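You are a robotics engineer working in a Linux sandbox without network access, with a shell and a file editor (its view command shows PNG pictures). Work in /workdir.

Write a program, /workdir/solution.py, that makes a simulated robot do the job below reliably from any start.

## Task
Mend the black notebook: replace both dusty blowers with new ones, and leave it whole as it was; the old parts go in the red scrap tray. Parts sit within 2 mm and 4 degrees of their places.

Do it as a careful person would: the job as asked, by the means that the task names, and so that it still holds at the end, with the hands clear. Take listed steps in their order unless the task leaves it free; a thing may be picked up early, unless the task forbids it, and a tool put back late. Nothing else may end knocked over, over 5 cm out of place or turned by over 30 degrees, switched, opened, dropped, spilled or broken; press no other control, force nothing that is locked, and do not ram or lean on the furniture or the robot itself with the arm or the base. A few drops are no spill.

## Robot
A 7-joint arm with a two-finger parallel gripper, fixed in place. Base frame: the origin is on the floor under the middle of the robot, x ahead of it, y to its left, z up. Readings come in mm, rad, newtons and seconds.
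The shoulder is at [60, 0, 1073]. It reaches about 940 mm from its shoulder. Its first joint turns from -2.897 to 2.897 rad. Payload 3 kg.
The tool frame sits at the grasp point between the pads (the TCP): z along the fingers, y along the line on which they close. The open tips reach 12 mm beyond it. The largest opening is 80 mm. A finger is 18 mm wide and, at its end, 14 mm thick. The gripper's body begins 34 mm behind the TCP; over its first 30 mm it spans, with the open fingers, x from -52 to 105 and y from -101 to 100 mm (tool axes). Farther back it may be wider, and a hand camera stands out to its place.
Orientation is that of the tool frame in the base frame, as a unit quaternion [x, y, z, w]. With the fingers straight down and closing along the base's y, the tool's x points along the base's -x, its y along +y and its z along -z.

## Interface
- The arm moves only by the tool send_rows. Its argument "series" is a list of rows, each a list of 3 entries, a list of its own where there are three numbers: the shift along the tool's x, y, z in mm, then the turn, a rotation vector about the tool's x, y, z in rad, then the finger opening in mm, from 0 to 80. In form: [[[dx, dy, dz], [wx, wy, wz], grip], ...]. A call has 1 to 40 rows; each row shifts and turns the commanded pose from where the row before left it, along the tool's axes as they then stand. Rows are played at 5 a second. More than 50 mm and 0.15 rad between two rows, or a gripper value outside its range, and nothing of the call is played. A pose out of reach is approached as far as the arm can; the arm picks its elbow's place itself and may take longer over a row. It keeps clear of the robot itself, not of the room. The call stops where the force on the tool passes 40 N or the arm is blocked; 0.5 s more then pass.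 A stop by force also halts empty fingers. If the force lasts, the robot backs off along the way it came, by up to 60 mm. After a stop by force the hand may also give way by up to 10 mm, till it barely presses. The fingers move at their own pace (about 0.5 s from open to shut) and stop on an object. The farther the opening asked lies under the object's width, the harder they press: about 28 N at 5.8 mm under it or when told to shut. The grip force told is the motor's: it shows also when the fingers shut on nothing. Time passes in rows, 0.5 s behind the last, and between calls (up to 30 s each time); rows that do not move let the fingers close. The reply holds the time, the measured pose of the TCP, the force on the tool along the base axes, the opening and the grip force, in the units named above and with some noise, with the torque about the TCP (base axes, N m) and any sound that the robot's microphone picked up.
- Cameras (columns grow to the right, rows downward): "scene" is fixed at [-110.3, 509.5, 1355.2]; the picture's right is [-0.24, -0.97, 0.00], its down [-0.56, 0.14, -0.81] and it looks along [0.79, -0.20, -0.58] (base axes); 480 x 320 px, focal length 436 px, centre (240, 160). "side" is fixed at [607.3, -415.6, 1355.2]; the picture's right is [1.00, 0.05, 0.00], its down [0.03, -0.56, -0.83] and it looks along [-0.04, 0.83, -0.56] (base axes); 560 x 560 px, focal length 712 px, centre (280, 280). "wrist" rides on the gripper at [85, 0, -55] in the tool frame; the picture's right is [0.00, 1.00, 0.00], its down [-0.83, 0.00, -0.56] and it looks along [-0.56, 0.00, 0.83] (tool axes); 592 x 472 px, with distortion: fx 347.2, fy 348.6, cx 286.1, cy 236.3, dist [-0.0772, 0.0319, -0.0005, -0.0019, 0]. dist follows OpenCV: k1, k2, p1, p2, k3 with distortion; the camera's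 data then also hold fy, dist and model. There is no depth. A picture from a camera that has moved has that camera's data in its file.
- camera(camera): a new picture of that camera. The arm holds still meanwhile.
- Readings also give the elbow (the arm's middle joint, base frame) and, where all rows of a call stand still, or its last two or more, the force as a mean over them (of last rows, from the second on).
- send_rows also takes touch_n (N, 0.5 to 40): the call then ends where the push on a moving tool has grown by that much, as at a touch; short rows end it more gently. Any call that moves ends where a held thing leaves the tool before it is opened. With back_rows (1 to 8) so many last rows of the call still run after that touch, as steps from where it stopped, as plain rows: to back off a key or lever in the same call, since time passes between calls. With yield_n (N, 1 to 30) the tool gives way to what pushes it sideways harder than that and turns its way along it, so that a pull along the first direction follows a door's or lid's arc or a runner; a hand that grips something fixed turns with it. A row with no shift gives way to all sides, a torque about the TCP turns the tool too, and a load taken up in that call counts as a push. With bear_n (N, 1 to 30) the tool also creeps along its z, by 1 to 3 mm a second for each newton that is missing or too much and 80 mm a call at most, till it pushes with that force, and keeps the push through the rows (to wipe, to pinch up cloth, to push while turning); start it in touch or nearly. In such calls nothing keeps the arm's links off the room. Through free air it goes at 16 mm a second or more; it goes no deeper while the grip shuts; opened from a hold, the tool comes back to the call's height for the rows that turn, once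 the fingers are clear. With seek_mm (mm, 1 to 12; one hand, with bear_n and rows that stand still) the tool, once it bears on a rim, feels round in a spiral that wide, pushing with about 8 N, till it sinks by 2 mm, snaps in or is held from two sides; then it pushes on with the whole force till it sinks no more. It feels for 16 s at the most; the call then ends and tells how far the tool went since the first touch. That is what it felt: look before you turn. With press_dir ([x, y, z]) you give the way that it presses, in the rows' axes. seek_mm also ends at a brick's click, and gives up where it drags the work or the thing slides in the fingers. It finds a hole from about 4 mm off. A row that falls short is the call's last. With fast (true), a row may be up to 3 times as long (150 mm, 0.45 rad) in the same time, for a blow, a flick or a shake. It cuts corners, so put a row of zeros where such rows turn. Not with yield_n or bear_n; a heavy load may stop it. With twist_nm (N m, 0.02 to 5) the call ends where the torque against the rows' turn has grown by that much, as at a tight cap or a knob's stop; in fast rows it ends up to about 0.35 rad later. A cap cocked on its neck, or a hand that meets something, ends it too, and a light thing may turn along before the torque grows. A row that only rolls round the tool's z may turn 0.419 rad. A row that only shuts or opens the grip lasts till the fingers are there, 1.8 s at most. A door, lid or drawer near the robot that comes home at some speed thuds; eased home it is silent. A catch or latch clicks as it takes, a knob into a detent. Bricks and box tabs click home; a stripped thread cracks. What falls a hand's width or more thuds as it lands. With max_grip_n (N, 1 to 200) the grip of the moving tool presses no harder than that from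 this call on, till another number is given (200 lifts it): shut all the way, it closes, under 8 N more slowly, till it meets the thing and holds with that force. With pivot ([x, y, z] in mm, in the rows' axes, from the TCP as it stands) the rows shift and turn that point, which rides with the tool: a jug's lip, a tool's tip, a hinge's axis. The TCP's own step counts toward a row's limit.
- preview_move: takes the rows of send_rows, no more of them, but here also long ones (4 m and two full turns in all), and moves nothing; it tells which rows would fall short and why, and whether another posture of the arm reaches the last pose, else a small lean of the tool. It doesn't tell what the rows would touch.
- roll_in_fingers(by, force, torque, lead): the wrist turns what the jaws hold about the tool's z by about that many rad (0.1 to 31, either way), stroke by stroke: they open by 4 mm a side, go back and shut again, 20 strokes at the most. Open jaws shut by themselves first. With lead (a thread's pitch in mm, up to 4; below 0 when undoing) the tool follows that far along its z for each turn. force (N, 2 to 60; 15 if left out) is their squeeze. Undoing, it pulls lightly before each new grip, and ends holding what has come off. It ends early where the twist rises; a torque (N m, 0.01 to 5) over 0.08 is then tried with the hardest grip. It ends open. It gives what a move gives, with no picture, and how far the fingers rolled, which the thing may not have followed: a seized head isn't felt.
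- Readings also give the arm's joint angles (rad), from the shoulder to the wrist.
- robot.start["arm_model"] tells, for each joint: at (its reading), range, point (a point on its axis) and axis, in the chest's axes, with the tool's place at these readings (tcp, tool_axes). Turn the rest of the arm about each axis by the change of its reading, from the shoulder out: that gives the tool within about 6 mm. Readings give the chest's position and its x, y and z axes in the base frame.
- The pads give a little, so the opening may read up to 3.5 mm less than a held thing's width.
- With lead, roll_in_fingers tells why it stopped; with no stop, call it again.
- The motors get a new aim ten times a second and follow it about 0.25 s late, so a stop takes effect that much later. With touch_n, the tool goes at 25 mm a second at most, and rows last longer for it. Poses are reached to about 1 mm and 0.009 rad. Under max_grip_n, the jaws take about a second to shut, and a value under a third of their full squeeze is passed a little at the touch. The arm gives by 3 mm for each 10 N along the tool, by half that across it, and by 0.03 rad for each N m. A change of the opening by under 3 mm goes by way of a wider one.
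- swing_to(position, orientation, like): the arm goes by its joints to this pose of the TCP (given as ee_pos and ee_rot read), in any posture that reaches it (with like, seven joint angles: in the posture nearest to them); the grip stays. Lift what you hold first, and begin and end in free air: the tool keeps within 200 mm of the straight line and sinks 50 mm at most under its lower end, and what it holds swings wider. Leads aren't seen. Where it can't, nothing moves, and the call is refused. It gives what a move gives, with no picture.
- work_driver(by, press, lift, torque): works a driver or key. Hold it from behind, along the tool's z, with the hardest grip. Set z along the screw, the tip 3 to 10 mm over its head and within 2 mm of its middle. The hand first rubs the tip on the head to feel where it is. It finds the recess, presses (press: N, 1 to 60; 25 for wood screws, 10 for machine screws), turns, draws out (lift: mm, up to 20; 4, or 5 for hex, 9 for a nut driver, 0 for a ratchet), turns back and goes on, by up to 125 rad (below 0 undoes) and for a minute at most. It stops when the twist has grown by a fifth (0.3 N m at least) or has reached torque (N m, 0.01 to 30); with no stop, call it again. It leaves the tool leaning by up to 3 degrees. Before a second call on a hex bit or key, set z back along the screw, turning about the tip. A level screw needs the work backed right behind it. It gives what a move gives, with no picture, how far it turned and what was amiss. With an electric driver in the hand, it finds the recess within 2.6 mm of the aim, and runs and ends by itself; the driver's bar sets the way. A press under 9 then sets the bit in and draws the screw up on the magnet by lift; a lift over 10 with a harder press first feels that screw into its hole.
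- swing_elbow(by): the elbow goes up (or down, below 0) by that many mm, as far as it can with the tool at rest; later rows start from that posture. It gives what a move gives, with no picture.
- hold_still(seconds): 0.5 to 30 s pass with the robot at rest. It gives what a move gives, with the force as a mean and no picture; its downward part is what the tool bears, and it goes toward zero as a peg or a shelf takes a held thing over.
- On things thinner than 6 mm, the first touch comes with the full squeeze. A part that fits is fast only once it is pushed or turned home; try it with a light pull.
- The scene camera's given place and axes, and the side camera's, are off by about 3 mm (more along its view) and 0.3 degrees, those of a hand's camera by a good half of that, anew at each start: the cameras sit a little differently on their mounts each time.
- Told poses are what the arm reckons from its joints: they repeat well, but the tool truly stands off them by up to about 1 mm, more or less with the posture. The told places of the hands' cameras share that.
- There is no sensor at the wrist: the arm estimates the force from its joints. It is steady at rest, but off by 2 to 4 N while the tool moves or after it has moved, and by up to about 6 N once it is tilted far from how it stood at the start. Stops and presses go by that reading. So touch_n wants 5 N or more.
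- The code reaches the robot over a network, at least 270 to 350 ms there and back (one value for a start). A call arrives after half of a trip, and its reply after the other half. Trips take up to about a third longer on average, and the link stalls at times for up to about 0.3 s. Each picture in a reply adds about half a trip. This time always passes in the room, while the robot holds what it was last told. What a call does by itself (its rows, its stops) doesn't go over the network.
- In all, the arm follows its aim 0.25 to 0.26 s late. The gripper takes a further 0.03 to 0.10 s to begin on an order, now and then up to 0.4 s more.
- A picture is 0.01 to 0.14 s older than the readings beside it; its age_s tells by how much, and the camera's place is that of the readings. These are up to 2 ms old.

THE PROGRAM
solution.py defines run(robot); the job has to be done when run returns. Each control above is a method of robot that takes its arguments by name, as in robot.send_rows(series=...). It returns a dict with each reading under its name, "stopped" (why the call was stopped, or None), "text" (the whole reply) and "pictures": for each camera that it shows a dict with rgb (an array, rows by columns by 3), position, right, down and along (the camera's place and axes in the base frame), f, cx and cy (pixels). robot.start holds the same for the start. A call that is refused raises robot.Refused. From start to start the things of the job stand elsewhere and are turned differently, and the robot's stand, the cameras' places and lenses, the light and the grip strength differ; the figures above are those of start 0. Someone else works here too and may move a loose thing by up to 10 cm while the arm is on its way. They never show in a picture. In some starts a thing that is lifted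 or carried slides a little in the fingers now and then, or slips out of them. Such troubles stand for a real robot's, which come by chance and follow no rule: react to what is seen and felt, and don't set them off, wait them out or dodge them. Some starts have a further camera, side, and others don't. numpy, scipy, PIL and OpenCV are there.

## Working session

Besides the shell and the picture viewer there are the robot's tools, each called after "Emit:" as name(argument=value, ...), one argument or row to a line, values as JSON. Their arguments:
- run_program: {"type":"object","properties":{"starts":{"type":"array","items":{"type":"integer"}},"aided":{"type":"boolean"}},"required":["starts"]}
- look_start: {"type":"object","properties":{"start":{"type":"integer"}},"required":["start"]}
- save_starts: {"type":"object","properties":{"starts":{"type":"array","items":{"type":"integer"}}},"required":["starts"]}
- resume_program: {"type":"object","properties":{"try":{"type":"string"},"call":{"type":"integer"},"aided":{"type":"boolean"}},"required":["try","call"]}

Start 0 reads:
clock: 0.0
ee_pos: [390.1, 129.3, 1079.9]
ee_rot: [-0.001, 1.0, -0.001, 0.0]
contact_force: [0.0, 0.0, 0.0]
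moment: [0.0, 0.0, 0.0]
grip_width: 80.0
gripper_force: 0.1
joint angles: [0.4, -0.616, -0.024, 2.635, -0.016, 1.124, 0.386]
elbow: [-46.1, -46.8, 1378.0]
chest position: [0.0, 0.1, 1073.1]
chest axes: [[1.0, 0.0004, 0.0], [-0.0004, 1.0, 0.0], [0.0, 0.0, 1.0]]
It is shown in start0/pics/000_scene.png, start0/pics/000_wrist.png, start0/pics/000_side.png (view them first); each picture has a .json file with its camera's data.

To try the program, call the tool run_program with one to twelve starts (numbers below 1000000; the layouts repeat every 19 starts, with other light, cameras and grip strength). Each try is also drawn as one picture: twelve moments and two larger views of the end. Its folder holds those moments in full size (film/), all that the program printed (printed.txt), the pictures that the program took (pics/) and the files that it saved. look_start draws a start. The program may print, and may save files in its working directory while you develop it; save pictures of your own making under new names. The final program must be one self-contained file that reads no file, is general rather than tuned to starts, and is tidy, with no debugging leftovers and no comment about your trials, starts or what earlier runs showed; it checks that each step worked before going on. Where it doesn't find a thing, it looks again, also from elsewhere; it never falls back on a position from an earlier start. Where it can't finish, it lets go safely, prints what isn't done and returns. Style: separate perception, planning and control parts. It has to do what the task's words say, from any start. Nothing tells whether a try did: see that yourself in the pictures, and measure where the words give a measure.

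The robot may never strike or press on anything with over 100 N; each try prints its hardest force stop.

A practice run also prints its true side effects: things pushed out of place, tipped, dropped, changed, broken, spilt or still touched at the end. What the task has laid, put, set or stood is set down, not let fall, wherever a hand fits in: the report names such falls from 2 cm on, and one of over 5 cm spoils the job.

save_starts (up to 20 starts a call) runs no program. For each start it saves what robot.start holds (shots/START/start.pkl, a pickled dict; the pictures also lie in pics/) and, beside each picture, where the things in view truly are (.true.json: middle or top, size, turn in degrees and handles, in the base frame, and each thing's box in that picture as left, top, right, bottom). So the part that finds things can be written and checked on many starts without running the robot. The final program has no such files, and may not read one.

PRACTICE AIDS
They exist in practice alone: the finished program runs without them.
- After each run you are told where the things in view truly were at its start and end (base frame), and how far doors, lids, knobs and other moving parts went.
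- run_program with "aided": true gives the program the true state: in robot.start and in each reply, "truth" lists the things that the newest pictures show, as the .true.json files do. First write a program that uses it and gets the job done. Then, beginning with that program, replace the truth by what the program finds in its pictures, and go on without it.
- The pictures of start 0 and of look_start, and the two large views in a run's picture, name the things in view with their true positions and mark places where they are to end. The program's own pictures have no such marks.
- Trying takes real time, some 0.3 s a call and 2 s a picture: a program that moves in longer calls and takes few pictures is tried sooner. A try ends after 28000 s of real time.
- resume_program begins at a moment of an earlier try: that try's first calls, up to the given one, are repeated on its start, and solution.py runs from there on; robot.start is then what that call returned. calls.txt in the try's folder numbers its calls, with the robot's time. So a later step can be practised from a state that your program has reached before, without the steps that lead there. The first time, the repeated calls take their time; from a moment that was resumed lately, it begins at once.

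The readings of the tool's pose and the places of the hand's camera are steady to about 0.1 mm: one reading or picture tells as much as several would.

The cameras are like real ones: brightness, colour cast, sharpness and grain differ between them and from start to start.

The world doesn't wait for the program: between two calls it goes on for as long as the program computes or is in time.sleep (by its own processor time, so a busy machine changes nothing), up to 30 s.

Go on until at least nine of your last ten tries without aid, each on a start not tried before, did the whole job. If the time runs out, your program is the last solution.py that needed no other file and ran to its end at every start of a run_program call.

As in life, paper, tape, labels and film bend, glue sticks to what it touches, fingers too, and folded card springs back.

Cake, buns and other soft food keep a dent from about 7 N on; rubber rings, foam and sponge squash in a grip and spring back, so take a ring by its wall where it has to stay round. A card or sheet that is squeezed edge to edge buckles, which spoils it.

```bash
cd /workdir; ls -laR . | head -50; for f in start0/pics/*.json; do echo $f; cat $f; echo; done; nproc; free -g; python3 -c "import cv2, scipy, numpy; print(cv2.__version__, scipy.__version__, numpy.__version__)"
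```

```text
.:
total 16
drwxr-xr-x  4 agent agent 4096 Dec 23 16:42 .
drwxr-xr-x 22 root  root  4096 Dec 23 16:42 ..
drwxr-xr-x  2 agent agent 4096 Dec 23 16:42 pics
drwxr-xr-x  3 agent agent 4096 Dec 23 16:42 start0

./pics:
total 8
drwxr-xr-x 2 agent agent 4096 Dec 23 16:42 .
drwxr-xr-x 4 agent agent 4096 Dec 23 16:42 ..

./start0:
total 12
drwxr-xr-x 3 agent agent 4096 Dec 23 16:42 .
drwxr-xr-x 4 agent agent 4096 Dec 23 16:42 ..
drwxr-xr-x 2 agent agent 4096 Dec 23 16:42 pics

./start0/pics:
total 1240
drwxr-xr-x 2 agent agent   4096 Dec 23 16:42 .
drwxr-xr-x 3 agent agent   4096 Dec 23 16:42 ..
-rw-r--r-- 1 agent agent    196 Jan  1  1970 000_scene.json
-rw-r--r-- 1 agent agent 272801 Jan  1  1970 000_scene.png
-rw-r--r-- 1 agent agent    194 Jan  1  1970 000_side.json
-rw-r--r-- 1 agent agent 527076 Jan  1  1970 000_side.png
-rw-r--r-- 1 agent agent    274 Jan  1  1970 000_wrist.json
-rw-r--r-- 1 agent agent 443028 Jan  1  1970 000_wrist.png
start0/pics/000_scene.json
{"position": [-110.3, 509.5, 1355.2], "right": [-0.2409, -0.9706, 0.0], "down": [-0.5624, 0.1396, -0.815], "along": [0.791, -0.1963, -0.5795], "f": 436.5, "cx": 240.0, "cy": 160.0, "age_s": 0.122}
start0/pics/000_side.json
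{"position": [607.3, -415.6, 1355.2], "right": [0.999, 0.0452, 0.0], "down": [0.0254, -0.561, -0.8274], "along": [-0.0374, 0.8266, -0.5616], "f": 712.2, "cx": 280.0, "cy": 280.0, "age_s": 0.097}
start0/pics/000_wrist.json
{"position": [304.6, 129.3, 1135.0], "right": [-0.0021, 1.0, -0.0007], "down": [0.8271, 0.0022, 0.5621], "along": [0.5621, 0.0006, -0.8271], "f": 347.2, "cx": 286.1, "cy": 236.3, "fy": 348.6, "dist": [-0.0772, 0.0319, -0.0005, -0.0019, 0], "model": "radial", "age_s": 0.044}
2
               total        used        free      shared  buff/cache   available
Mem:               3           0           3           0           0           3
Swap:              0           0           0
4.12.0 1.16.1 2.3.5
```

View /workdir/start0/pics/000_scene.png

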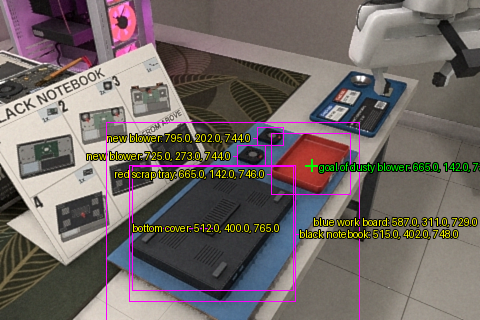

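View /workdir/start0/pics/000_wrist.png

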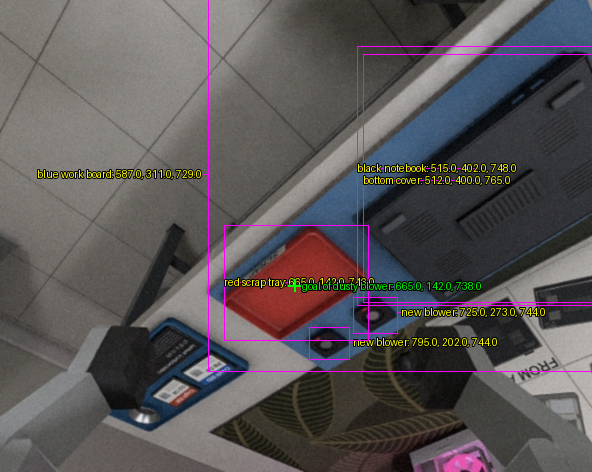

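View /workdir/start0/pics/000_side.png

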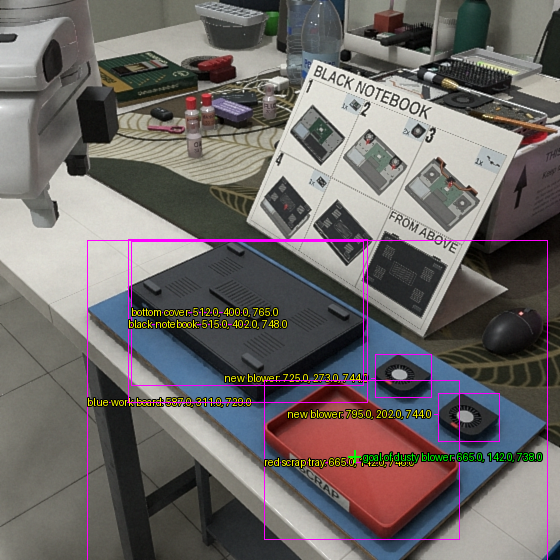

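Emit:
save_starts(
  starts=[0,1,2,3,4,5,6,7,8,9,10,11,12,13,14,15,16,17,18],
)

```text
shots/0: start.pkl, pics/000_scene.true.json, pics/000_wrist.true.json, pics/000_side.true.json
shots/1: start.pkl, pics/000_scene.true.json, pics/000_wrist.true.json, pics/000_side.true.json
shots/2: start.pkl, pics/000_scene.true.json, pics/000_wrist.true.json, pics/000_side.true.json
shots/3: start.pkl, pics/000_scene.true.json, pics/000_wrist.true.json, pics/000_side.true.json
shots/4: start.pkl, pics/000_scene.true.json, pics/000_wrist.true.json, pics/000_side.true.json
shots/5: start.pkl, pics/000_scene.true.json, pics/000_wrist.true.json, pics/000_side.true.json
shots/6: start.pkl, pics/000_scene.true.json, pics/000_wrist.true.json, pics/000_side.true.json
shots/7: start.pkl, pics/000_scene.true.json, pics/000_wrist.true.json, pics/000_side.true.json
shots/8: start.pkl, pics/000_scene.true.json, pics/000_wrist.true.json, pics/000_side.true.json
shots/9: start.pkl, pics/000_scene.true.json, pics/000_wrist.true.json, pics/000_side.true.json
shots/10: start.pkl, pics/000_scene.true.json, pics/000_wrist.true.json, pics/000_side.true.json
shots/11: start.pkl, pics/000_scene.true.json, pics/000_wrist.true.json, pics/000_side.true.json
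shots/12: start.pkl, pics/000_scene.true.json, pics/000_wrist.true.json, pics/000_side.true.json
shots/13: start.pkl, pics/000_scene.true.json, pics/000_wrist.true.json, pics/000_side.true.json
shots/14: start.pkl, pics/000_scene.true.json, pics/000_wrist.true.json, pics/000_side.true.json
shots/15: start.pkl, pics/000_scene.true.json, pics/000_wrist.true.json, pics/000_side.true.json
shots/16: start.pkl, pics/000_scene.true.json, pics/000_wrist.true.json, pics/000_side.true.json
shots/17: start.pkl, pics/000_scene.true.json, pics/000_wrist.true.json, pics/000_side.true.json
shots/18: start.pkl, pics/000_scene.true.json, pics/000_wrist.true.json, pics/000_side.true.json
```

```bash
cd /workdir; ls shots/0 shots/0/pics; cat shots/0/pics/*.true.json; python3 -c "
import pickle
s=pickle.load(open('shots/0/start.pkl','rb'))
for k,v in s.items():
    if k=='pictures':
        for c,p in v.items(): print(c,{a:(b.shape if a=='rgb' else b) for a,b in p.items()})
    else: print(k,v)
"; pip list 2>/dev/null
```

```text
shots/0:
pics
start.pkl

shots/0/pics:
000_scene.json
000_scene.png
000_scene.true.json
000_side.json
000_side.png
000_side.true.json
000_wrist.json
000_wrist.png
000_wrist.true.json
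{"time_s": 0.0, "things": [{"name": "new blower", "centre": [725.0, 273.0, 744.0], "size": [54.0, 54.0, 11.0], "yaw": -45.0, "tilt": 0, "foot_top_z": [739.0, 750.0], "box": [237, 145, 265, 165]}, {"name": "new blower", "centre": [795.0, 202.0, 744.0], "size": [54.0, 54.0, 11.0], "yaw": -45.0, "tilt": 0, "foot_top_z": [739.0, 750.0], "box": [257, 127, 283, 145]}, {"name": "bottom cover", "centre": [512.0, 400.0, 765.0], "size": [283.0, 193.0, 13.0], "yaw": -45.0, "tilt": 0, "foot_top_z": [759.0, 772.0], "box": [132, 166, 293, 290]}, {"name": "scrap", "top": [665.0, 142.0, 738.0], "size": [184.0, 119.0], "yaw": -45.0}, {"name": "red scrap tray", "centre": [665.0, 142.0, 746.0], "size": [190.0, 125.0, 24.0], "yaw": -45.0, "tilt": 0, "foot_top_z": [734.0, 758.0], "box": [271, 133, 350, 194]}, {"name": "blue work board", "centre": [587.0, 311.0, 729.0], "size": [580.0, 290.0, 19.0], "yaw": -45.0, "tilt": 0, "foot_top_z": [720.0, 739.0], "box": [106, 122, 359, 320]}, {"name": "black notebook", "centre": [515.0, 402.0, 748.0], "size": [290.0, 206.0, 28.0], "yaw": -45.0, "tilt": 0, "foot_top_z": [734.0, 762.0], "box": [129, 165, 295, 301]}]}{"time_s": 0.0, "things": [{"name": "new blower", "centre": [725.0, 273.0, 744.0], "size": [54.0, 54.0, 11.0], "yaw": -45.0, "tilt": 0, "foot_top_z": [739.0, 750.0], "box": [375, 354, 431, 397]}, {"name": "new blower", "centre": [795.0, 202.0, 744.0], "size": [54.0, 54.0, 11.0], "yaw": -45.0, "tilt": 0, "foot_top_z": [739.0, 750.0], "box": [438, 393, 499, 441]}, {"name": "bottom cover", "centre": [512.0, 400.0, 765.0], "size": [283.0, 193.0, 13.0], "yaw": -45.0, "tilt": 0, "foot_top_z": [759.0, 772.0], "box": [131, 241, 363, 385]}, {"name": "scrap", "top": [665.0, 142.0, 738.0], "size": [184.0, 119.0], "yaw": -45.0}, {"name": "red scrap tray",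 "centre": [665.0, 142.0, 746.0], "size": [190.0, 125.0, 24.0], "yaw": -45.0, "tilt": 0, "foot_top_z": [734.0, 758.0], "box": [264, 380, 459, 539]}, {"name": "blue work board", "centre": [587.0, 311.0, 729.0], "size": [580.0, 290.0, 19.0], "yaw": -45.0, "tilt": 0, "foot_top_z": [720.0, 739.0], "box": [87, 240, 547, 560]}, {"name": "black notebook", "centre": [515.0, 402.0, 748.0], "size": [290.0, 206.0, 28.0], "yaw": -45.0, "tilt": 0, "foot_top_z": [734.0, 762.0], "box": [128, 239, 367, 402]}]}{"time_s": 0.0, "things": [{"name": "new blower", "centre": [725.0, 273.0, 744.0], "size": [54.0, 54.0, 11.0], "yaw": -45.0, "tilt": 0, "foot_top_z": [739.0, 750.0], "box": [353, 297, 397, 333]}, {"name": "new blower", "centre": [795.0, 202.0, 744.0], "size": [54.0, 54.0, 11.0], "yaw": -45.0, "tilt": 0, "foot_top_z": [739.0, 750.0], "box": [309, 327, 349, 359]}, {"name": "bottom cover", "centre": [512.0, 400.0, 765.0], "size": [283.0, 193.0, 13.0], "yaw": -45.0, "tilt": 0, "foot_top_z": [759.0, 772.0], "box": [363, 54, 594, 302]}, {"name": "scrap", "top": [665.0, 142.0, 738.0], "size": [184.0, 119.0], "yaw": -45.0}, {"name": "red scrap tray", "centre": [665.0, 142.0, 746.0], "size": [190.0, 125.0, 24.0], "yaw": -45.0, "tilt": 0, "foot_top_z": [734.0, 758.0], "box": [224, 225, 368, 340]}, {"name": "blue work board", "centre": [587.0, 311.0, 729.0], "size": [580.0, 290.0, 19.0], "yaw": -45.0, "tilt": 0, "foot_top_z": [720.0, 739.0], "box": [208, -17, 594, 371]}, {"name": "black notebook", "centre": [515.0, 402.0, 748.0], "size": [290.0, 206.0, 28.0], "yaw": -45.0, "tilt": 0, "foot_top_z": [734.0, 762.0], "box": [357, 46, 594, 305]}]}stopped None
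text clock: 0.0
ee_pos: [390.1, 129.3, 1079.9]
ee_rot: [-0.001, 1.0, -0.001, 0.0]
contact_force: [0.0, 0.0, 0.0]
moment: [0.0, 0.0, 0.0]
grip_width: 80.0
gripper_force: 0.1
joint angles: [0.4, -0.616, -0.024, 2.635, -0.016, 1.124, 0.386]
elbow: [-46.1, -46.8, 1378.0]
chest position: [0.0, 0.1, 1073.1]
chest axes: [[1.0, 0.0004, 0.0], [-0.0004, 1.0, 0.0], [0.0, 0.0, 1.0]]
clock 0.0
ee_pos [390.1, 129.3, 1079.9]
ee_rot [-0.001, 1.0, -0.001, 0.0]
contact_force [0.0, 0.0, 0.0]
moment [0.0, 0.0, 0.0]
grip_width 80.0
gripper_force 0.1
joint angles [0.4, -0.616, -0.024, 2.635, -0.016, 1.124, 0.386]
elbow [-46.1, -46.8, 1378.0]
chest position [0.0, 0.1, 1073.1]
chest axes [[1.0, 0.0004, 0.0], [-0.0004, 1.0, 0.0], [0.0, 0.0, 1.0]]
scene {'position': array([-110.3,  509.5, 1355.2]), 'right': array([-0.2409, -0.9706,  0.    ]), 'down': array([-0.5624,  0.1396, -0.815 ]), 'along': array([ 0.791 , -0.1963, -0.5795]), 'f': 436.5, 'cx': 240.0, 'cy': 160.0, 'age_s': 0.122, 'rgb': (320, 480, 3)}
wrist {'position': array([ 304.6,  129.3, 1135. ]), 'right': array([-2.1e-03,  1.0e+00, -7.0e-04]), 'down': array([0.8271, 0.0022, 0.5621]), 'along': array([ 5.621e-01,  6.000e-04, -8.271e-01]), 'f': 347.2, 'cx': 286.1, 'cy': 236.3, 'fy': 348.6, 'dist': array([-0.0772,  0.0319, -0.0005, -0.0019,  0.    ]), 'model': 'radial', 'age_s': 0.044, 'rgb': (472, 592, 3)}
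side {'position': array([ 607.3, -415.6, 1355.2]), 'right': array([0.999 , 0.0452, 0.    ]), 'down': array([ 0.0254, -0.561 , -0.8274]), 'along': array([-0.0374,  0.8266, -0.5616]), 'f': 712.2, 'cx': 280.0, 'cy': 280.0, 'age_s': 0.097, 'rgb': (560, 560, 3)}
arm_model {'at': [0.39985, -0.6168, -0.02391, 2.63475, -0.01658, 1.12347, 0.38572], 'range': [[-2.86234, 2.86234], [-1.72788, 1.72788], [-2.86234, 2.86234], [0.10472, 3.03687], [-2.86234, 2.86234], [-0.57596, 3.12414], [-3.64774, 2.07694]], 'point': [[60.0, 0.0, 0.0], [60.0, 0.0, 0.0], [-108.4, -71.2, 257.8], [-45.6, -46.8, 305.5], [308.5, 96.2, 213.8], [308.5, 96.2, 213.8], [390.1, 129.3, 106.9]], 'axis': [[0.0, 0.0, 1.0], [-0.3893, 0.9211, 0.0], [-0.5328, -0.2252, 0.8157], [-0.3712, 0.9285, 0.0139], [0.835, 0.3403, -0.4324], [-0.3779, 0.9259, -0.0011], [0.0006, -0.0009, -1.0]], 'slides': [False, False, False, False, False, False, False], 'tcp': [390.1, 129.2, 6.8], 'tool_axes': [[-1.0, -0.0017, -0.0006], [-0.0017, 1.0, -0.0009], [0.0006, -0.0009, -1.0]]}
```

```bash
cd /workdir; python3 -c "
import pickle,json,cv2,numpy as np
ims=[];ws=[];ss=[]
for i in range(19):
    s=pickle.load(open(f'shots/{i}/start.pkl','rb'))
    print(i,s['ee_pos'],s['ee_rot'],s['chest position'],s['joint angles'],list(s['pictures']), {c:(p['rgb'].shape,p['position'],p['f']) for c,p in s['pictures'].items()})
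    T={}
    for c in s['pictures']:
        for t in json.load(open(f'shots/{i}/pics/000_{c}.true.json'))['things']:
            T[(t['name'],str(t.get('centre',t.get('top'))))]=t
    for t in T.values(): print('    ',t['name'],t.get('centre',t.get('top')),t['size'],t['yaw'],t.get('foot_top_z'))
"

```

```text
0 [390.1, 129.3, 1079.9] [-0.001, 1.0, -0.001, 0.0] [0.0, 0.1, 1073.1] [0.4, -0.616, -0.024, 2.635, -0.016, 1.124, 0.386] ['scene', 'wrist', 'side'] {'scene': ((320, 480, 3), array([-110.3,  509.5, 1355.2]), 436.5), 'wrist': ((472, 592, 3), array([ 304.6,  129.3, 1135. ]), 347.2), 'side': ((560, 560, 3), array([ 607.3, -415.6, 1355.2]), 712.2)}
     new blower [725.0, 273.0, 744.0] [54.0, 54.0, 11.0] -45.0 [739.0, 750.0]
     new blower [795.0, 202.0, 744.0] [54.0, 54.0, 11.0] -45.0 [739.0, 750.0]
     bottom cover [512.0, 400.0, 765.0] [283.0, 193.0, 13.0] -45.0 [759.0, 772.0]
     scrap [665.0, 142.0, 738.0] [184.0, 119.0] -45.0 None
     red scrap tray [665.0, 142.0, 746.0] [190.0, 125.0, 24.0] -45.0 [734.0, 758.0]
     blue work board [587.0, 311.0, 729.0] [580.0, 290.0, 19.0] -45.0 [720.0, 739.0]
     black notebook [515.0, 402.0, 748.0] [290.0, 206.0, 28.0] -45.0 [734.0, 762.0]
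1 [18.3, 447.8, 1067.0] [-0.001, 1.0, 0.0, 0.0] [-0.0, -0.0, 1073.0] [0.998, -0.358, 0.627, 2.389, 0.237, 1.059, 1.473] ['scene', 'wrist', 'side'] {'scene': ((320, 480, 3), array([ 800.4,   40.4, 1283.5]), 424.1), 'wrist': ((472, 592, 3), array([ -67.3,  447.3, 1121.9]), 347.2), 'side': ((560, 560, 3), array([1250.7, -444.1, 1637.1]), 769.3)}
     new blower [470.0, 655.0, 744.0] [54.0, 54.0, 11.0] 0.0 [739.0, 750.0]
     new blower [570.0, 655.0, 744.0] [54.0, 54.0, 11.0] 0.0 [739.0, 750.0]
     bottom cover [230.0, 595.0, 765.0] [283.0, 193.0, 13.0] 0.0 [759.0, 772.0]
     scrap [520.0, 520.0, 738.0] [184.0, 119.0] 0.0 None
     black notebook [230.0, 598.0, 748.0] [290.0, 206.0, 28.0] 0.0 [734.0, 762.0]
2 [497.2, 220.5, 975.5] [0.0, 1.0, 0.0, 0.0] [0.1, 0.0, 1073.0] [0.466, -0.04, 0.002, 2.386, 0.0, 0.796, 0.466] ['scene', 'wrist', 'side'] {'scene': ((320, 480, 3), array([ 166.9, -685.7, 1436.6]), 372.8), 'wrist': ((472, 592, 3), array([ 411.7,  220.1, 1030.5]), 347.2), 'side': ((560, 560, 3), array([  -90.7, -1195.5,  1922.6]), 769.3)}
     new blower [555.0, -320.0, 744.0] [54.0, 54.0, 11.0] -90.0 [739.0, 750.0]
     new blower [555.0, -420.0, 744.0] [54.0, 54.0, 11.0] -90.0 [739.0, 750.0]
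     bottom cover [495.0, -80.0, 765.0] [283.0, 193.0, 13.0] -90.0 [759.0, 772.0]
     scrap [420.0, -370.0, 738.0] [184.0, 119.0] -90.0 None
     black notebook [498.0, -80.0, 748.0] [290.0, 206.0, 28.0] -90.0 [734.0, 762.0]
     dropper cap [793.0, 438.0, 789.0] [22.0, 22.0, 23.0] 0.0 [777.0, 800.0]
     notebook leaflet [757.0, -74.0, 857.0] [420.0, 193.0, 265.0] -91.0 [724.0, 989.0]
     oil bottle [793.0, 438.0, 755.0] [32.0, 32.0, 62.0] 0.0 [724.0, 786.0]
3 [424.6, 218.7, 1052.6] [-0.001, 1.0, 0.0, 0.0] [0.1, 0.1, 1073.1] [0.532, -0.347, 0.007, 2.491, 0.003, 1.0, 0.538] ['scene', 'wrist', 'side'] {'scene': ((320, 480, 3), array([-278. ,  342. , 1286.4]), 439.6), 'wrist': ((472, 592, 3), array([ 339.8,  218.9, 1107.8]), 347.2), 'side': ((560, 560, 3), array([ 567.5, -482.1, 1286.4]), 690.4)}
     new blower [583.0, 202.0, 744.0] [54.0, 54.0, 11.0] -45.0 [739.0, 750.0]
     new blower [654.0, 131.0, 744.0] [54.0, 54.0, 11.0] -45.0 [739.0, 750.0]
     bottom cover [371.0, 329.0, 765.0] [283.0, 193.0, 13.0] -45.0 [759.0, 772.0]
     scrap [523.0, 71.0, 738.0] [184.0, 119.0] -45.0 None
     blue work board [445.0, 241.0, 729.0] [580.0, 290.0, 19.0] -45.0 [720.0, 739.0]
     black notebook [373.0, 331.0, 748.0] [290.0, 206.0, 28.0] -45.0 [734.0, 762.0]
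     red scrap tray [523.0, 71.0, 746.0] [190.0, 125.0, 24.0] -45.0 [734.0, 758.0]
     notebook leaflet [550.0, 509.0, 857.0] [420.0, 193.0, 265.0] -45.0 [724.0, 989.0]
4 [410.0, 381.3, 1010.2] [0.0, 1.0, 0.0, 0.0] [0.0, -0.0, 1073.0] [0.822, -0.017, 0.005, 2.257, 0.0, 0.902, 0.829] ['scene', 'wrist', 'side'] {'scene': ((320, 480, 3), array([-282.6,  272.1, 1415. ]), 392.4), 'wrist': ((472, 592, 3), array([ 325.6,  381.5, 1065.1]), 347.2), 'side': ((560, 560, 3), array([-873. ,   43. , 1822.1]), 769.3)}
     new blower [420.0, 605.0, 744.0] [54.0, 54.0, 11.0] 0.0 [739.0, 750.0]
     new blower [520.0, 605.0, 744.0] [54.0, 54.0, 11.0] 0.0 [739.0, 750.0]
     bottom cover [180.0, 545.0, 765.0] [283.0, 193.0, 13.0] 0.0 [759.0, 772.0]
     scrap [470.0, 470.0, 738.0] [184.0, 119.0] 0.0 None
     red scrap tray [470.0, 470.0, 746.0] [190.0, 125.0, 24.0] 0.0 [734.0, 758.0]
     blue work board [295.0, 535.0, 729.0] [580.0, 290.0, 19.0] 0.0 [720.0, 739.0]
     black notebook [180.0, 548.0, 748.0] [290.0, 206.0, 28.0] 0.0 [734.0, 762.0]
5 [70.3, 440.9, 1073.3] [0.0, 1.0, 0.0, 0.0] [0.0, -0.0, 1073.0] [1.141, -0.346, 0.38, 2.407, 0.145, 1.061, 1.431] ['scene', 'wrist', 'side'] {'scene': ((320, 480, 3), array([-426.1,  347.3, 1322.4]), 439.6), 'wrist': ((472, 592, 3), array([ -14.9,  441.8, 1128.7]), 347.2), 'side': ((560, 560, 3), array([ 694.9,  216.3, 1519.4]), 684.4)}
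     new blower [370.0, 605.0, 744.0] [54.0, 54.0, 11.0] 0.0 [739.0, 750.0]
     new blower [470.0, 605.0, 744.0] [54.0, 54.0, 11.0] 0.0 [739.0, 750.0]
     bottom cover [130.0, 545.0, 765.0] [283.0, 193.0, 13.0] 0.0 [759.0, 772.0]
     scrap [420.0, 470.0, 738.0] [184.0, 119.0] 0.0 None
     black notebook [130.0, 548.0, 748.0] [290.0, 206.0, 28.0] 0.0 [734.0, 762.0]
     blue work board [245.0, 535.0, 729.0] [580.0, 290.0, 19.0] 0.0 [720.0, 739.0]
     notebook leaflet [141.0, 799.0, 857.0] [420.0, 193.0, 265.0] -1.0 [724.0, 989.0]
6 [432.2, 355.8, 988.7] [-0.001, 1.0, 0.0, 0.0] [-0.1, 0.1, 1072.8] [0.749, 0.007, 0.014, 2.288, 0.0, 0.846, 0.761] ['scene', 'wrist', 'side'] {'scene': ((320, 480, 3), array([ 557.8, -362.4, 1451.4]), 392.5), 'wrist': ((472, 592, 3), array([ 347.5,  356.1, 1044. ]), 347.2), 'side': ((560, 560, 3), array([-571. ,  376.6, 1474.8]), 769.3)}
     new blower [583.0, 202.0, 744.0] [54.0, 54.0, 11.0] -45.0 [739.0, 750.0]
     new blower [654.0, 131.0, 744.0] [54.0, 54.0, 11.0] -45.0 [739.0, 750.0]
     bottom cover [371.0, 329.0, 765.0] [283.0, 193.0, 13.0] -45.0 [759.0, 772.0]
     scrap [523.0, 71.0, 738.0] [184.0, 119.0] -45.0 None
     black notebook [373.0, 331.0, 748.0] [290.0, 206.0, 28.0] -45.0 [734.0, 762.0]
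     notebook leaflet [555.0, 511.0, 857.0] [420.0, 193.0, 265.0] -46.0 [724.0, 989.0]
     blue work board [445.0, 241.0, 729.0] [580.0, 290.0, 19.0] -45.0 [720.0, 739.0]
     red scrap tray [523.0, 71.0, 746.0] [190.0, 125.0, 24.0] -45.0 [734.0, 758.0]
     memory module [698.0, 643.0, 916.0] [68.0, 30.0, 4.0] -44.0 [914.0, 918.0]
     computer mouse [752.0, 315.0, 741.0] [60.0, 103.0, 35.0] -49.0 [724.0, 759.0]Traceback (most recent call last):
  File "<string>", line 11, in <module>
    for t in T.values(): print('    ',t['name'],t.get('centre',t.get('top')),t['size'],t['yaw'],t.get('foot_top_z'))
                                                                             ~^^^^^^^^
KeyError: 'size'
```

```bash
cd /workdir; python3 -c "
import pickle,json,cv2,numpy as np
ims=[];ws=[];ss=[]
for i in range(6,19):
    s=pickle.load(open(f'shots/{i}/start.pkl','rb'))
    print(i,s['ee_pos'],s['ee_rot'],list(s['pictures']), {c:(p['position'],p['f']) for c,p in s['pictures'].items()})
    T={}
    for c in s['pictures']:
        for t in json.load(open(f'shots/{i}/pics/000_{c}.true.json'))['things']:
            T[(t['name'],str(t.get('centre',t.get('top'))))]=t
    for t in T.values(): print('    ',t['name'],t.get('centre',t.get('top')),t.get('size'),t.get('yaw'),t.get('foot_top_z'))
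for c in ['scene','wrist','side']:
    ims=[]
    for i in range(20):
        try: im=cv2.imread(f'shots/{i}/pics/000_{c}.png'); im.shape
        except: im=np.zeros_like(ims[0])
        cv2.putText(im,str(i),(5,30),0,1,(0,255,255),2)
        ims.append(im)
    M=np.vstack([np.hstack(ims[r*4:r*4+4]) for r in range(5)])
    cv2.imwrite(f'/tmp/m_{c}.jpg',M,[1,90])
"

```

```text
6 [432.2, 355.8, 988.7] [-0.001, 1.0, 0.0, 0.0] ['scene', 'wrist', 'side'] {'scene': (array([ 557.8, -362.4, 1451.4]), 392.5), 'wrist': (array([ 347.5,  356.1, 1044. ]), 347.2), 'side': (array([-571. ,  376.6, 1474.8]), 769.3)}
     new blower [583.0, 202.0, 744.0] [54.0, 54.0, 11.0] -45.0 [739.0, 750.0]
     new blower [654.0, 131.0, 744.0] [54.0, 54.0, 11.0] -45.0 [739.0, 750.0]
     bottom cover [371.0, 329.0, 765.0] [283.0, 193.0, 13.0] -45.0 [759.0, 772.0]
     scrap [523.0, 71.0, 738.0] [184.0, 119.0] -45.0 None
     black notebook [373.0, 331.0, 748.0] [290.0, 206.0, 28.0] -45.0 [734.0, 762.0]
     notebook leaflet [555.0, 511.0, 857.0] [420.0, 193.0, 265.0] -46.0 [724.0, 989.0]
     blue work board [445.0, 241.0, 729.0] [580.0, 290.0, 19.0] -45.0 [720.0, 739.0]
     red scrap tray [523.0, 71.0, 746.0] [190.0, 125.0, 24.0] -45.0 [734.0, 758.0]
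     memory module [698.0, 643.0, 916.0] [68.0, 30.0, 4.0] -44.0 [914.0, 918.0]
     computer mouse [752.0, 315.0, 741.0] [60.0, 103.0, 35.0] -49.0 [724.0, 759.0]
     laptop lid [647.0, 694.0, 899.0] None None None
     laptop [649.0, 696.0, 913.0] [326.0, 233.0, 20.0] -44.0 [903.0, 923.0]
     dust brush [773.0, 619.0, 923.0] [149.0, 15.0, 6.0] 145.0 [916.0, 929.0]
7 [438.9, 205.6, 1040.3] [0.0, 1.0, 0.0, 0.0] ['scene', 'wrist', 'side'] {'scene': (array([1164.8, -109. , 1556.1]), 439.6), 'wrist': (array([ 353.7,  205.2, 1095.7]), 347.2), 'side': (array([-238.2,  378.4, 1512.1]), 531.5)}
     new blower [470.0, 655.0, 744.0] [54.0, 54.0, 11.0] 0.0 [739.0, 750.0]
     new blower [570.0, 655.0, 744.0] [54.0, 54.0, 11.0] 0.0 [739.0, 750.0]
     bottom cover [230.0, 595.0, 765.0] [283.0, 193.0, 13.0] 0.0 [759.0, 772.0]
     scrap [520.0, 520.0, 738.0] [184.0, 119.0] 0.0 None
     red scrap tray [520.0, 520.0, 746.0] [190.0, 125.0, 24.0] 0.0 [734.0, 758.0]
8 [253.2, -467.9, 1051.6] [0.0, 1.0, -0.001, 0.001] ['scene', 'wrist', 'side'] {'scene': (array([ 239.7,  465.8, 1399.2]), 389.6), 'wrist': (array([ 168.8, -467.8, 1106.3]), 347.2), 'side': (array([-311. ,  770.2, 1941.9]), 769.3)}
     new blower [505.0, -270.0, 744.0] [54.0, 54.0, 11.0] -90.0 [739.0, 750.0]
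     new blower [505.0, -370.0, 744.0] [54.0, 54.0, 11.0] -90.0 [739.0, 750.0]
     bottom cover [445.0, -30.0, 765.0] [283.0, 193.0, 13.0] -90.0 [759.0, 772.0]
     scrap [370.0, -320.0, 738.0] [184.0, 119.0] -90.0 None
     red scrap tray [370.0, -320.0, 746.0] [190.0, 125.0, 24.0] -90.0 [734.0, 758.0]
     laptop battery [330.0, -640.0, 728.0] [196.0, 74.0, 9.0] -89.0 [724.0, 733.0]
     solid state drive [420.0, -600.0, 727.0] [96.0, 68.0, 7.0] -92.0 [724.0, 731.0]
     blue parts tray [375.0, -710.0, 729.0] [360.0, 190.0, 18.0] -90.0 [720.0, 738.0]
     solid state drive [420.0, -715.0, 727.0] [96.0, 68.0, 7.0] -87.0 [724.0, 731.0]
9 [549.0, 59.7, 1057.3] [0.0, 1.0, 0.0, 0.0] ['scene', 'wrist', 'side'] {'scene': (array([  64.3, -576.7, 1503.1]), 394.4), 'wrist': (array([ 464.7,   59.5, 1112.5]), 347.2), 'side': (array([  75.3,  218.1, 1483.8]), 630.6)}
     new blower [555.0, -320.0, 744.0] [54.0, 54.0, 11.0] -90.0 [739.0, 750.0]
     new blower [555.0, -420.0, 744.0] [54.0, 54.0, 11.0] -90.0 [739.0, 750.0]
     bottom cover [495.0, -80.0, 765.0] [283.0, 193.0, 13.0] -90.0 [759.0, 772.0]
     scrap [420.0, -370.0, 738.0] [184.0, 119.0] -90.0 None
     black notebook [498.0, -80.0, 748.0] [290.0, 206.0, 28.0] -90.0 [734.0, 762.0]
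     notebook leaflet [783.0, -88.0, 857.0] [420.0, 193.0, 265.0] -92.0 [724.0, 989.0]
     blue work board [485.0, -195.0, 729.0] [580.0, 290.0, 19.0] -90.0 [720.0, 739.0]
10 [461.4, 316.6, 1032.7] [-0.001, 1.0, -0.001, 0.0] ['scene', 'wrist', 'side'] {'scene': (array([-628.3,  -31.3, 1489.8]), 439.6), 'wrist': (array([ 375.9,  316.5, 1087.5]), 347.2), 'side': (array([-1305.3,  -408.6,  1947.3]), 769.3)}
     new blower [370.0, 555.0, 744.0] [54.0, 54.0, 11.0] 0.0 [739.0, 750.0]
     new blower [470.0, 555.0, 744.0] [54.0, 54.0, 11.0] 0.0 [739.0, 750.0]
     bottom cover [130.0, 495.0, 765.0] [283.0, 193.0, 13.0] 0.0 [759.0, 772.0]
     scrap [420.0, 420.0, 738.0] [184.0, 119.0] 0.0 None
     red scrap tray [420.0, 420.0, 746.0] [190.0, 125.0, 24.0] 0.0 [734.0, 758.0]
     blue work board [245.0, 485.0, 729.0] [580.0, 290.0, 19.0] 0.0 [720.0, 739.0]
     solid state drive [700.0, 470.0, 727.0] [96.0, 68.0, 7.0] -2.0 [724.0, 731.0]
     laptop battery [740.0, 380.0, 728.0] [196.0, 74.0, 9.0] 1.0 [724.0, 733.0]
11 [205.4, 392.5, 1045.0] [0.001, 1.0, 0.0, -0.001] ['scene', 'wrist', 'side'] {'scene': (array([1116.7, -146.7, 1479. ]), 439.6), 'wrist': (array([ 119.8,  393. , 1100. ]), 347.2), 'side': (array([-558.1,   41. , 1479. ]), 769.3)}
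     new blower [470.0, 605.0, 744.0] [54.0, 54.0, 11.0] 0.0 [739.0, 750.0]
     new blower [570.0, 605.0, 744.0] [54.0, 54.0, 11.0] 0.0 [739.0, 750.0]
     bottom cover [230.0, 545.0, 765.0] [283.0, 193.0, 13.0] 0.0 [759.0, 772.0]
     scrap [520.0, 470.0, 738.0] [184.0, 119.0] 0.0 None
     black notebook [230.0, 548.0, 748.0] [290.0, 206.0, 28.0] 0.0 [734.0, 762.0]
     blue work board [345.0, 535.0, 729.0] [580.0, 290.0, 19.0] 0.0 [720.0, 739.0]
     red scrap tray [520.0, 470.0, 746.0] [190.0, 125.0, 24.0] 0.0 [734.0, 758.0]
12 [272.3, 474.5, 1016.7] [0.0, 1.0, 0.0, 0.0] ['scene', 'wrist', 'side'] {'scene': (array([-230.7,  440.3, 1556.6]), 372.0), 'wrist': (array([ 186.8,  474.2, 1072.1]), 347.2), 'side': (array([ 119.8, 1039.4, 1556.6]), 665.4)}
     new blower [370.0, 655.0, 744.0] [54.0, 54.0, 11.0] 0.0 [739.0, 750.0]
     new blower [470.0, 655.0, 744.0] [54.0, 54.0, 11.0] 0.0 [739.0, 750.0]
     bottom cover [130.0, 595.0, 765.0] [283.0, 193.0, 13.0] 0.0 [759.0, 772.0]
     scrap [420.0, 520.0, 738.0] [184.0, 119.0] 0.0 None
     blue work board [245.0, 585.0, 729.0] [580.0, 290.0, 19.0] 0.0 [720.0, 739.0]
     red scrap tray [420.0, 520.0, 746.0] [190.0, 125.0, 24.0] 0.0 [734.0, 758.0]
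     black notebook [130.0, 598.0, 748.0] [290.0, 206.0, 28.0] 0.0 [734.0, 762.0]
13 [415.8, 326.3, 993.7] [0.0, 1.0, 0.0, 0.0] ['scene', 'wrist', 'side'] {'scene': (array([-388.5,  288. , 1404.3]), 401.4), 'wrist': (array([ 331.2,  326. , 1049.1]), 347.2), 'side': (array([  99.4,  959.2, 1544.2]), 659.5)}
     new blower [370.0, 555.0, 744.0] [54.0, 54.0, 11.0] 0.0 [739.0, 750.0]
     new blower [470.0, 555.0, 744.0] [54.0, 54.0, 11.0] 0.0 [739.0, 750.0]
     bottom cover [130.0, 495.0, 765.0] [283.0, 193.0, 13.0] 0.0 [759.0, 772.0]
     scrap [420.0, 420.0, 738.0] [184.0, 119.0] 0.0 None
     red scrap tray [420.0, 420.0, 746.0] [190.0, 125.0, 24.0] 0.0 [734.0, 758.0]
     blue work board [245.0, 485.0, 729.0] [580.0, 290.0, 19.0] 0.0 [720.0, 739.0]
     black notebook [130.0, 498.0, 748.0] [290.0, 206.0, 28.0] 0.0 [734.0, 762.0]
     solid state drive [700.0, 470.0, 727.0] [96.0, 68.0, 7.0] -2.0 [724.0, 731.0]
     laptop battery [740.0, 380.0, 728.0] [196.0, 74.0, 9.0] 1.0 [724.0, 733.0]
14 [492.1, 4.9, 1030.2] [0.0, 1.0, 0.0, 0.0] ['scene', 'wrist', 'side'] {'scene': (array([ -13.5,  474.2, 1384.2]), 396.3), 'wrist': (array([ 407.9,    4.4, 1085.7]), 347.2), 'side': (array([ 678.6, -525.7, 1384.2]), 689.9)}
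     new blower [689.0, 96.0, 744.0] [54.0, 54.0, 11.0] -45.0 [739.0, 750.0]
     new blower [760.0, 25.0, 744.0] [54.0, 54.0, 11.0] -45.0 [739.0, 750.0]
     bottom cover [477.0, 223.0, 765.0] [283.0, 193.0, 13.0] -45.0 [759.0, 772.0]
     scrap [629.0, -35.0, 738.0] [184.0, 119.0] -45.0 None
     red scrap tray [629.0, -35.0, 746.0] [190.0, 125.0, 24.0] -45.0 [734.0, 758.0]
     blue work board [551.0, 135.0, 729.0] [580.0, 290.0, 19.0] -45.0 [720.0, 739.0]
     black notebook [479.0, 225.0, 748.0] [290.0, 206.0, 28.0] -45.0 [734.0, 762.0]
15 [305.5, 355.1, 973.5] [0.0, 1.0, 0.001, 0.0] ['scene', 'wrist', 'side'] {'scene': (array([-215.6,  308.7, 1492.6]), 377.8), 'wrist': (array([ 219.9,  354.7, 1028.7]), 347.2), 'side': (array([ 740.7,  298. , 1539. ]), 704.3)}
     new blower [420.0, 605.0, 744.0] [54.0, 54.0, 11.0] 0.0 [739.0, 750.0]
     new blower [520.0, 605.0, 744.0] [54.0, 54.0, 11.0] 0.0 [739.0, 750.0]
     bottom cover [180.0, 545.0, 765.0] [283.0, 193.0, 13.0] 0.0 [759.0, 772.0]
     scrap [461.0, 496.0, 738.0] [184.0, 119.0] -179.0 None
     blue work board [295.0, 535.0, 729.0] [580.0, 290.0, 19.0] 0.0 [720.0, 739.0]
     red scrap tray [461.0, 496.0, 746.0] [190.0, 125.0, 24.0] -179.0 [734.0, 758.0]
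     black notebook [180.0, 548.0, 748.0] [290.0, 206.0, 28.0] 0.0 [734.0, 762.0]
16 [423.0, 297.7, 988.4] [0.001, 1.0, 0.0, 0.0] ['scene', 'wrist', 'side'] {'scene': (array([-404.3,  348. , 1856. ]), 439.6), 'wrist': (array([ 338.1,  297. , 1043.5]), 347.2), 'side': (array([ 747.3,  323.9, 1577.3]), 713.2)}
     new blower [420.0, 705.0, 744.0] [54.0, 54.0, 11.0] 0.0 [739.0, 750.0]
     new blower [520.0, 705.0, 744.0] [54.0, 54.0, 11.0] 0.0 [739.0, 750.0]
     bottom cover [180.0, 645.0, 765.0] [283.0, 193.0, 13.0] 0.0 [759.0, 772.0]
     scrap [470.0, 570.0, 738.0] [184.0, 119.0] 0.0 None
     red scrap tray [470.0, 570.0, 746.0] [190.0, 125.0, 24.0] 0.0 [734.0, 758.0]
     blue work board [295.0, 635.0, 729.0] [580.0, 290.0, 19.0] 0.0 [720.0, 739.0]
17 [459.6, 164.7, 1039.2] [-0.001, 1.0, 0.0, 0.0] ['scene', 'wrist', 'side'] {'scene': (array([-351.4,  388.1, 1693.2]), 439.6), 'wrist': (array([ 374.7,  164.1, 1094.3]), 347.2), 'side': (array([ 776.8, -687.7, 1466.2]), 769.3)}
     new blower [654.0, 272.0, 744.0] [54.0, 54.0, 11.0] -45.0 [739.0, 750.0]
     new blower [725.0, 202.0, 744.0] [54.0, 54.0, 11.0] -45.0 [739.0, 750.0]
     bottom cover [442.0, 400.0, 765.0] [283.0, 193.0, 13.0] -45.0 [759.0, 772.0]
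     scrap [594.0, 142.0, 738.0] [184.0, 119.0] -45.0 None
     red scrap tray [594.0, 142.0, 746.0] [190.0, 125.0, 24.0] -45.0 [734.0, 758.0]
     blue work board [516.0, 311.0, 729.0] [580.0, 290.0, 19.0] -45.0 [720.0, 739.0]
     black notebook [444.0, 402.0, 748.0] [290.0, 206.0, 28.0] -45.0 [734.0, 762.0]
18 [151.6, 452.6, 1020.5] [0.0, 1.0, 0.0, 0.0] ['scene', 'wrist', 'side'] {'scene': (array([ 766.7,  220.2, 1454.9]), 419.7), 'wrist': (array([  65.8,  452.6, 1075.7]), 347.2), 'side': (array([1340.6, -102. , 1835.8]), 769.3)}
     new blower [370.0, 605.0, 744.0] [54.0, 54.0, 11.0] 0.0 [739.0, 750.0]
     new blower [470.0, 605.0, 744.0] [54.0, 54.0, 11.0] 0.0 [739.0, 750.0]
     bottom cover [130.0, 545.0, 765.0] [283.0, 193.0, 13.0] 0.0 [759.0, 772.0]
     scrap [420.0, 470.0, 738.0] [184.0, 119.0] 0.0 None
     black notebook [130.0, 548.0, 748.0] [290.0, 206.0, 28.0] 0.0 [734.0, 762.0]
     blue work board [245.0, 535.0, 729.0] [580.0, 290.0, 19.0] 0.0 [720.0, 739.0]
     red scrap tray [420.0, 470.0, 746.0] [190.0, 125.0, 24.0] 0.0 [734.0, 758.0]
     notebook leaflet [140.0, 822.0, 857.0] [420.0, 193.0, 265.0] -1.0 [724.0, 989.0][ WARN:0@0.155] global loadsave.cpp:275 findDecoder imread_('shots/19/pics/000_scene.png'): can't open/read file: check file path/integrity
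[ WARN:0@0.357] global loadsave.cpp:275 findDecoder imread_('shots/19/pics/000_wrist.png'): can't open/read file: check file path/integrity
[ WARN:0@0.590] global loadsave.cpp:275 findDecoder imread_('shots/19/pics/000_side.png'): can't open/read file: check file path/integrity
```

View /tmp/m_scene.jpg

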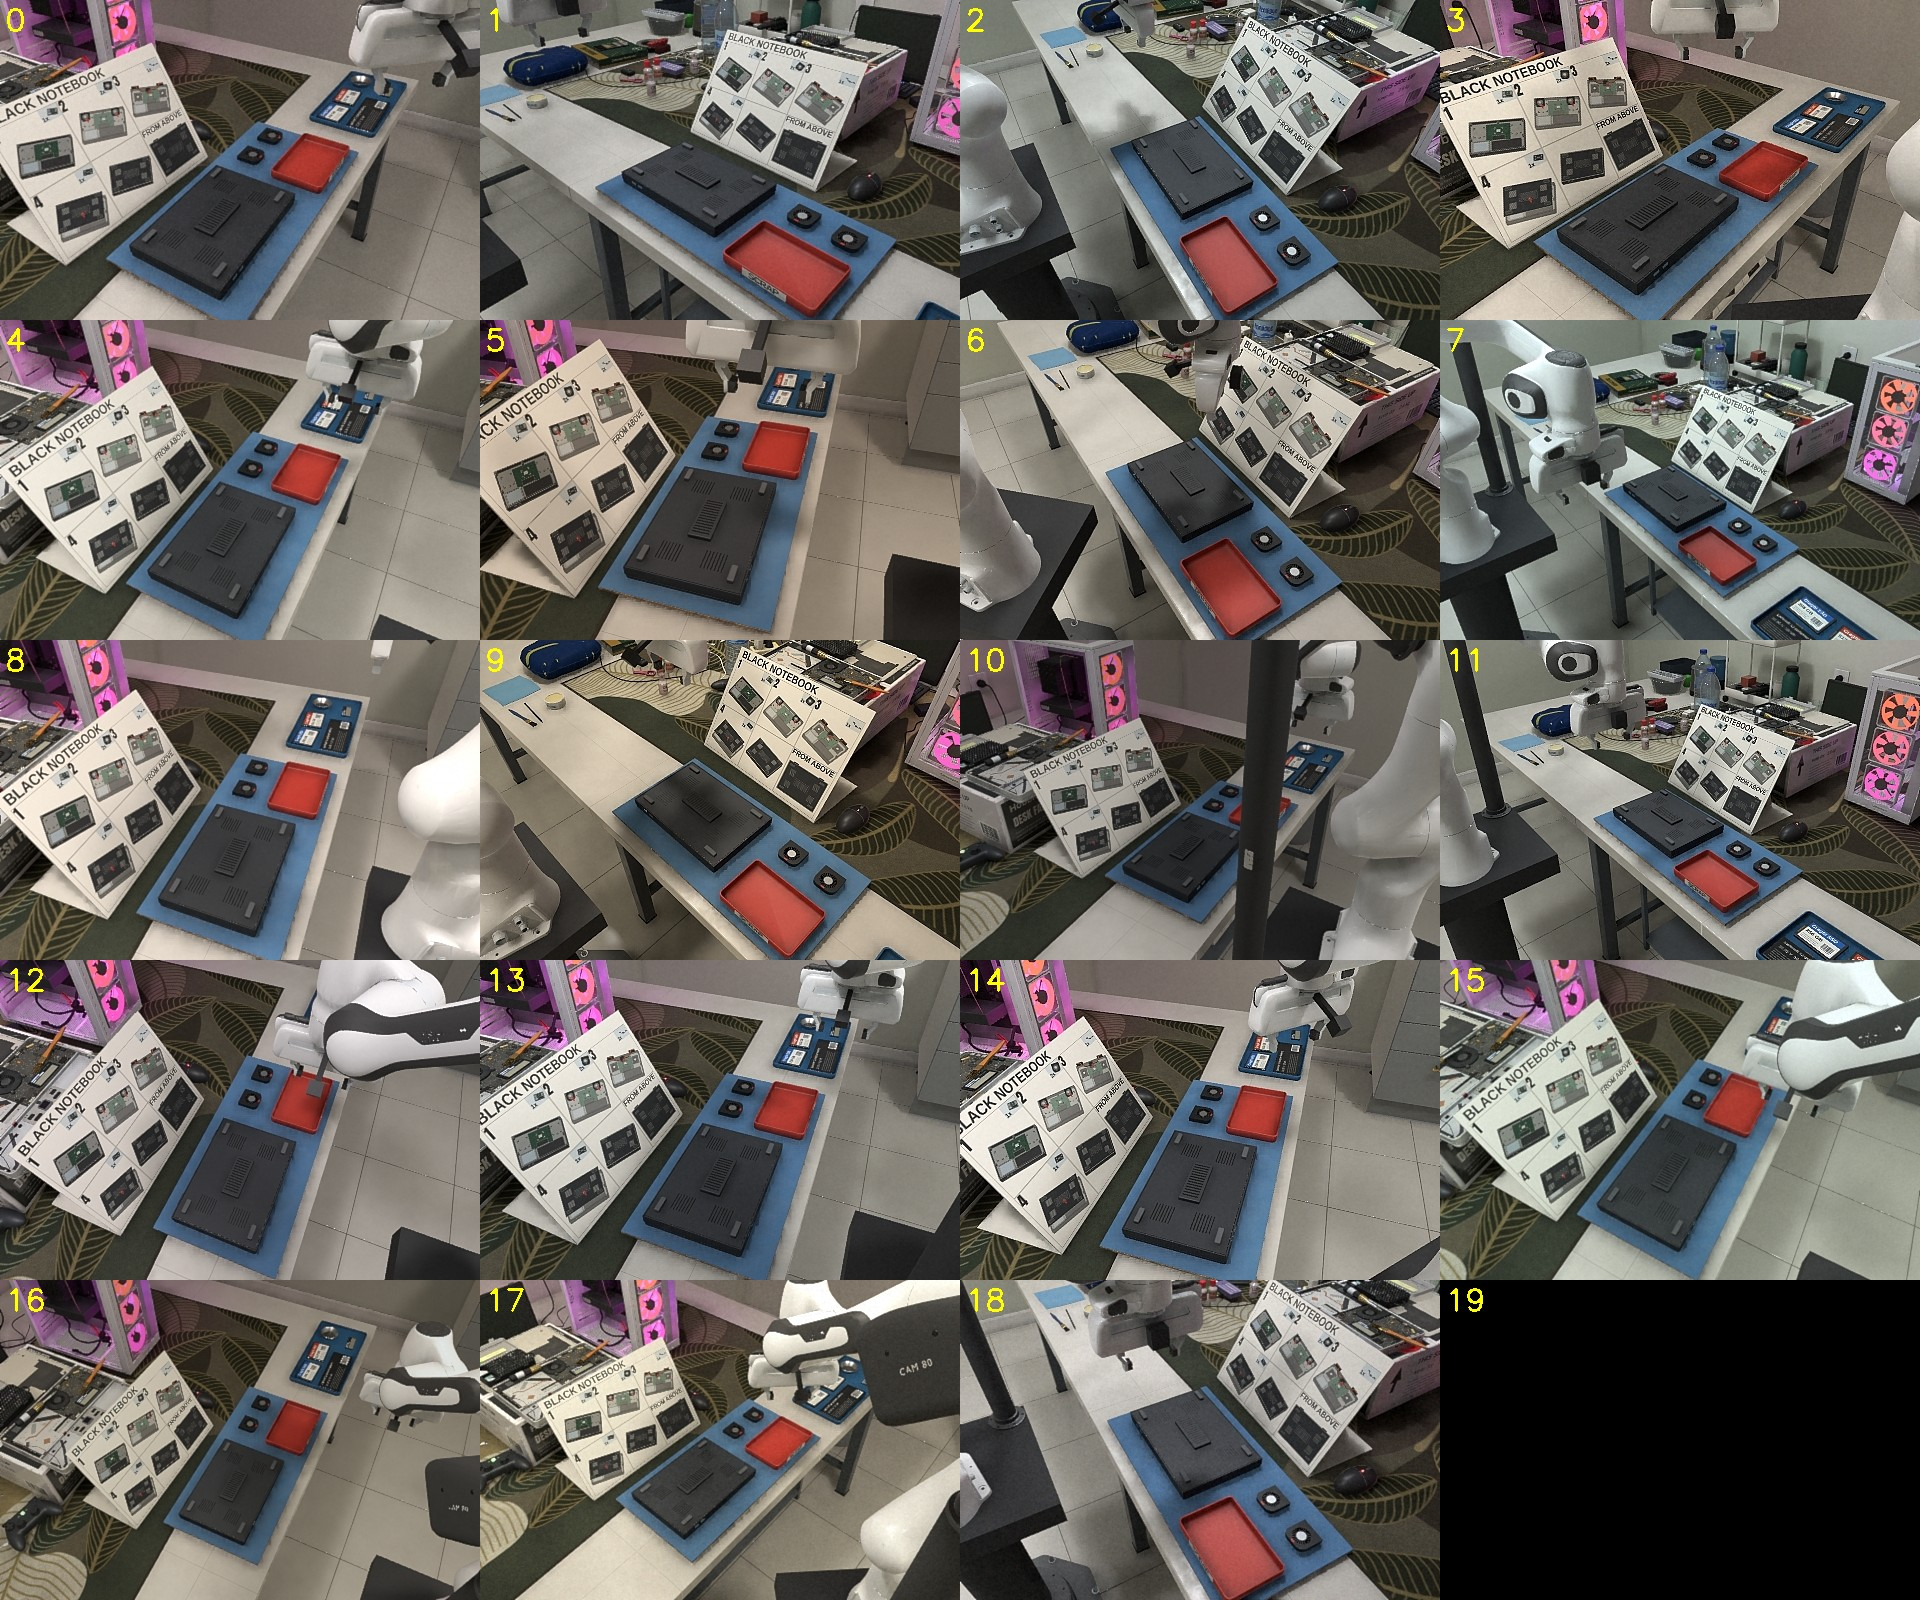

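View /tmp/m_wrist.jpg

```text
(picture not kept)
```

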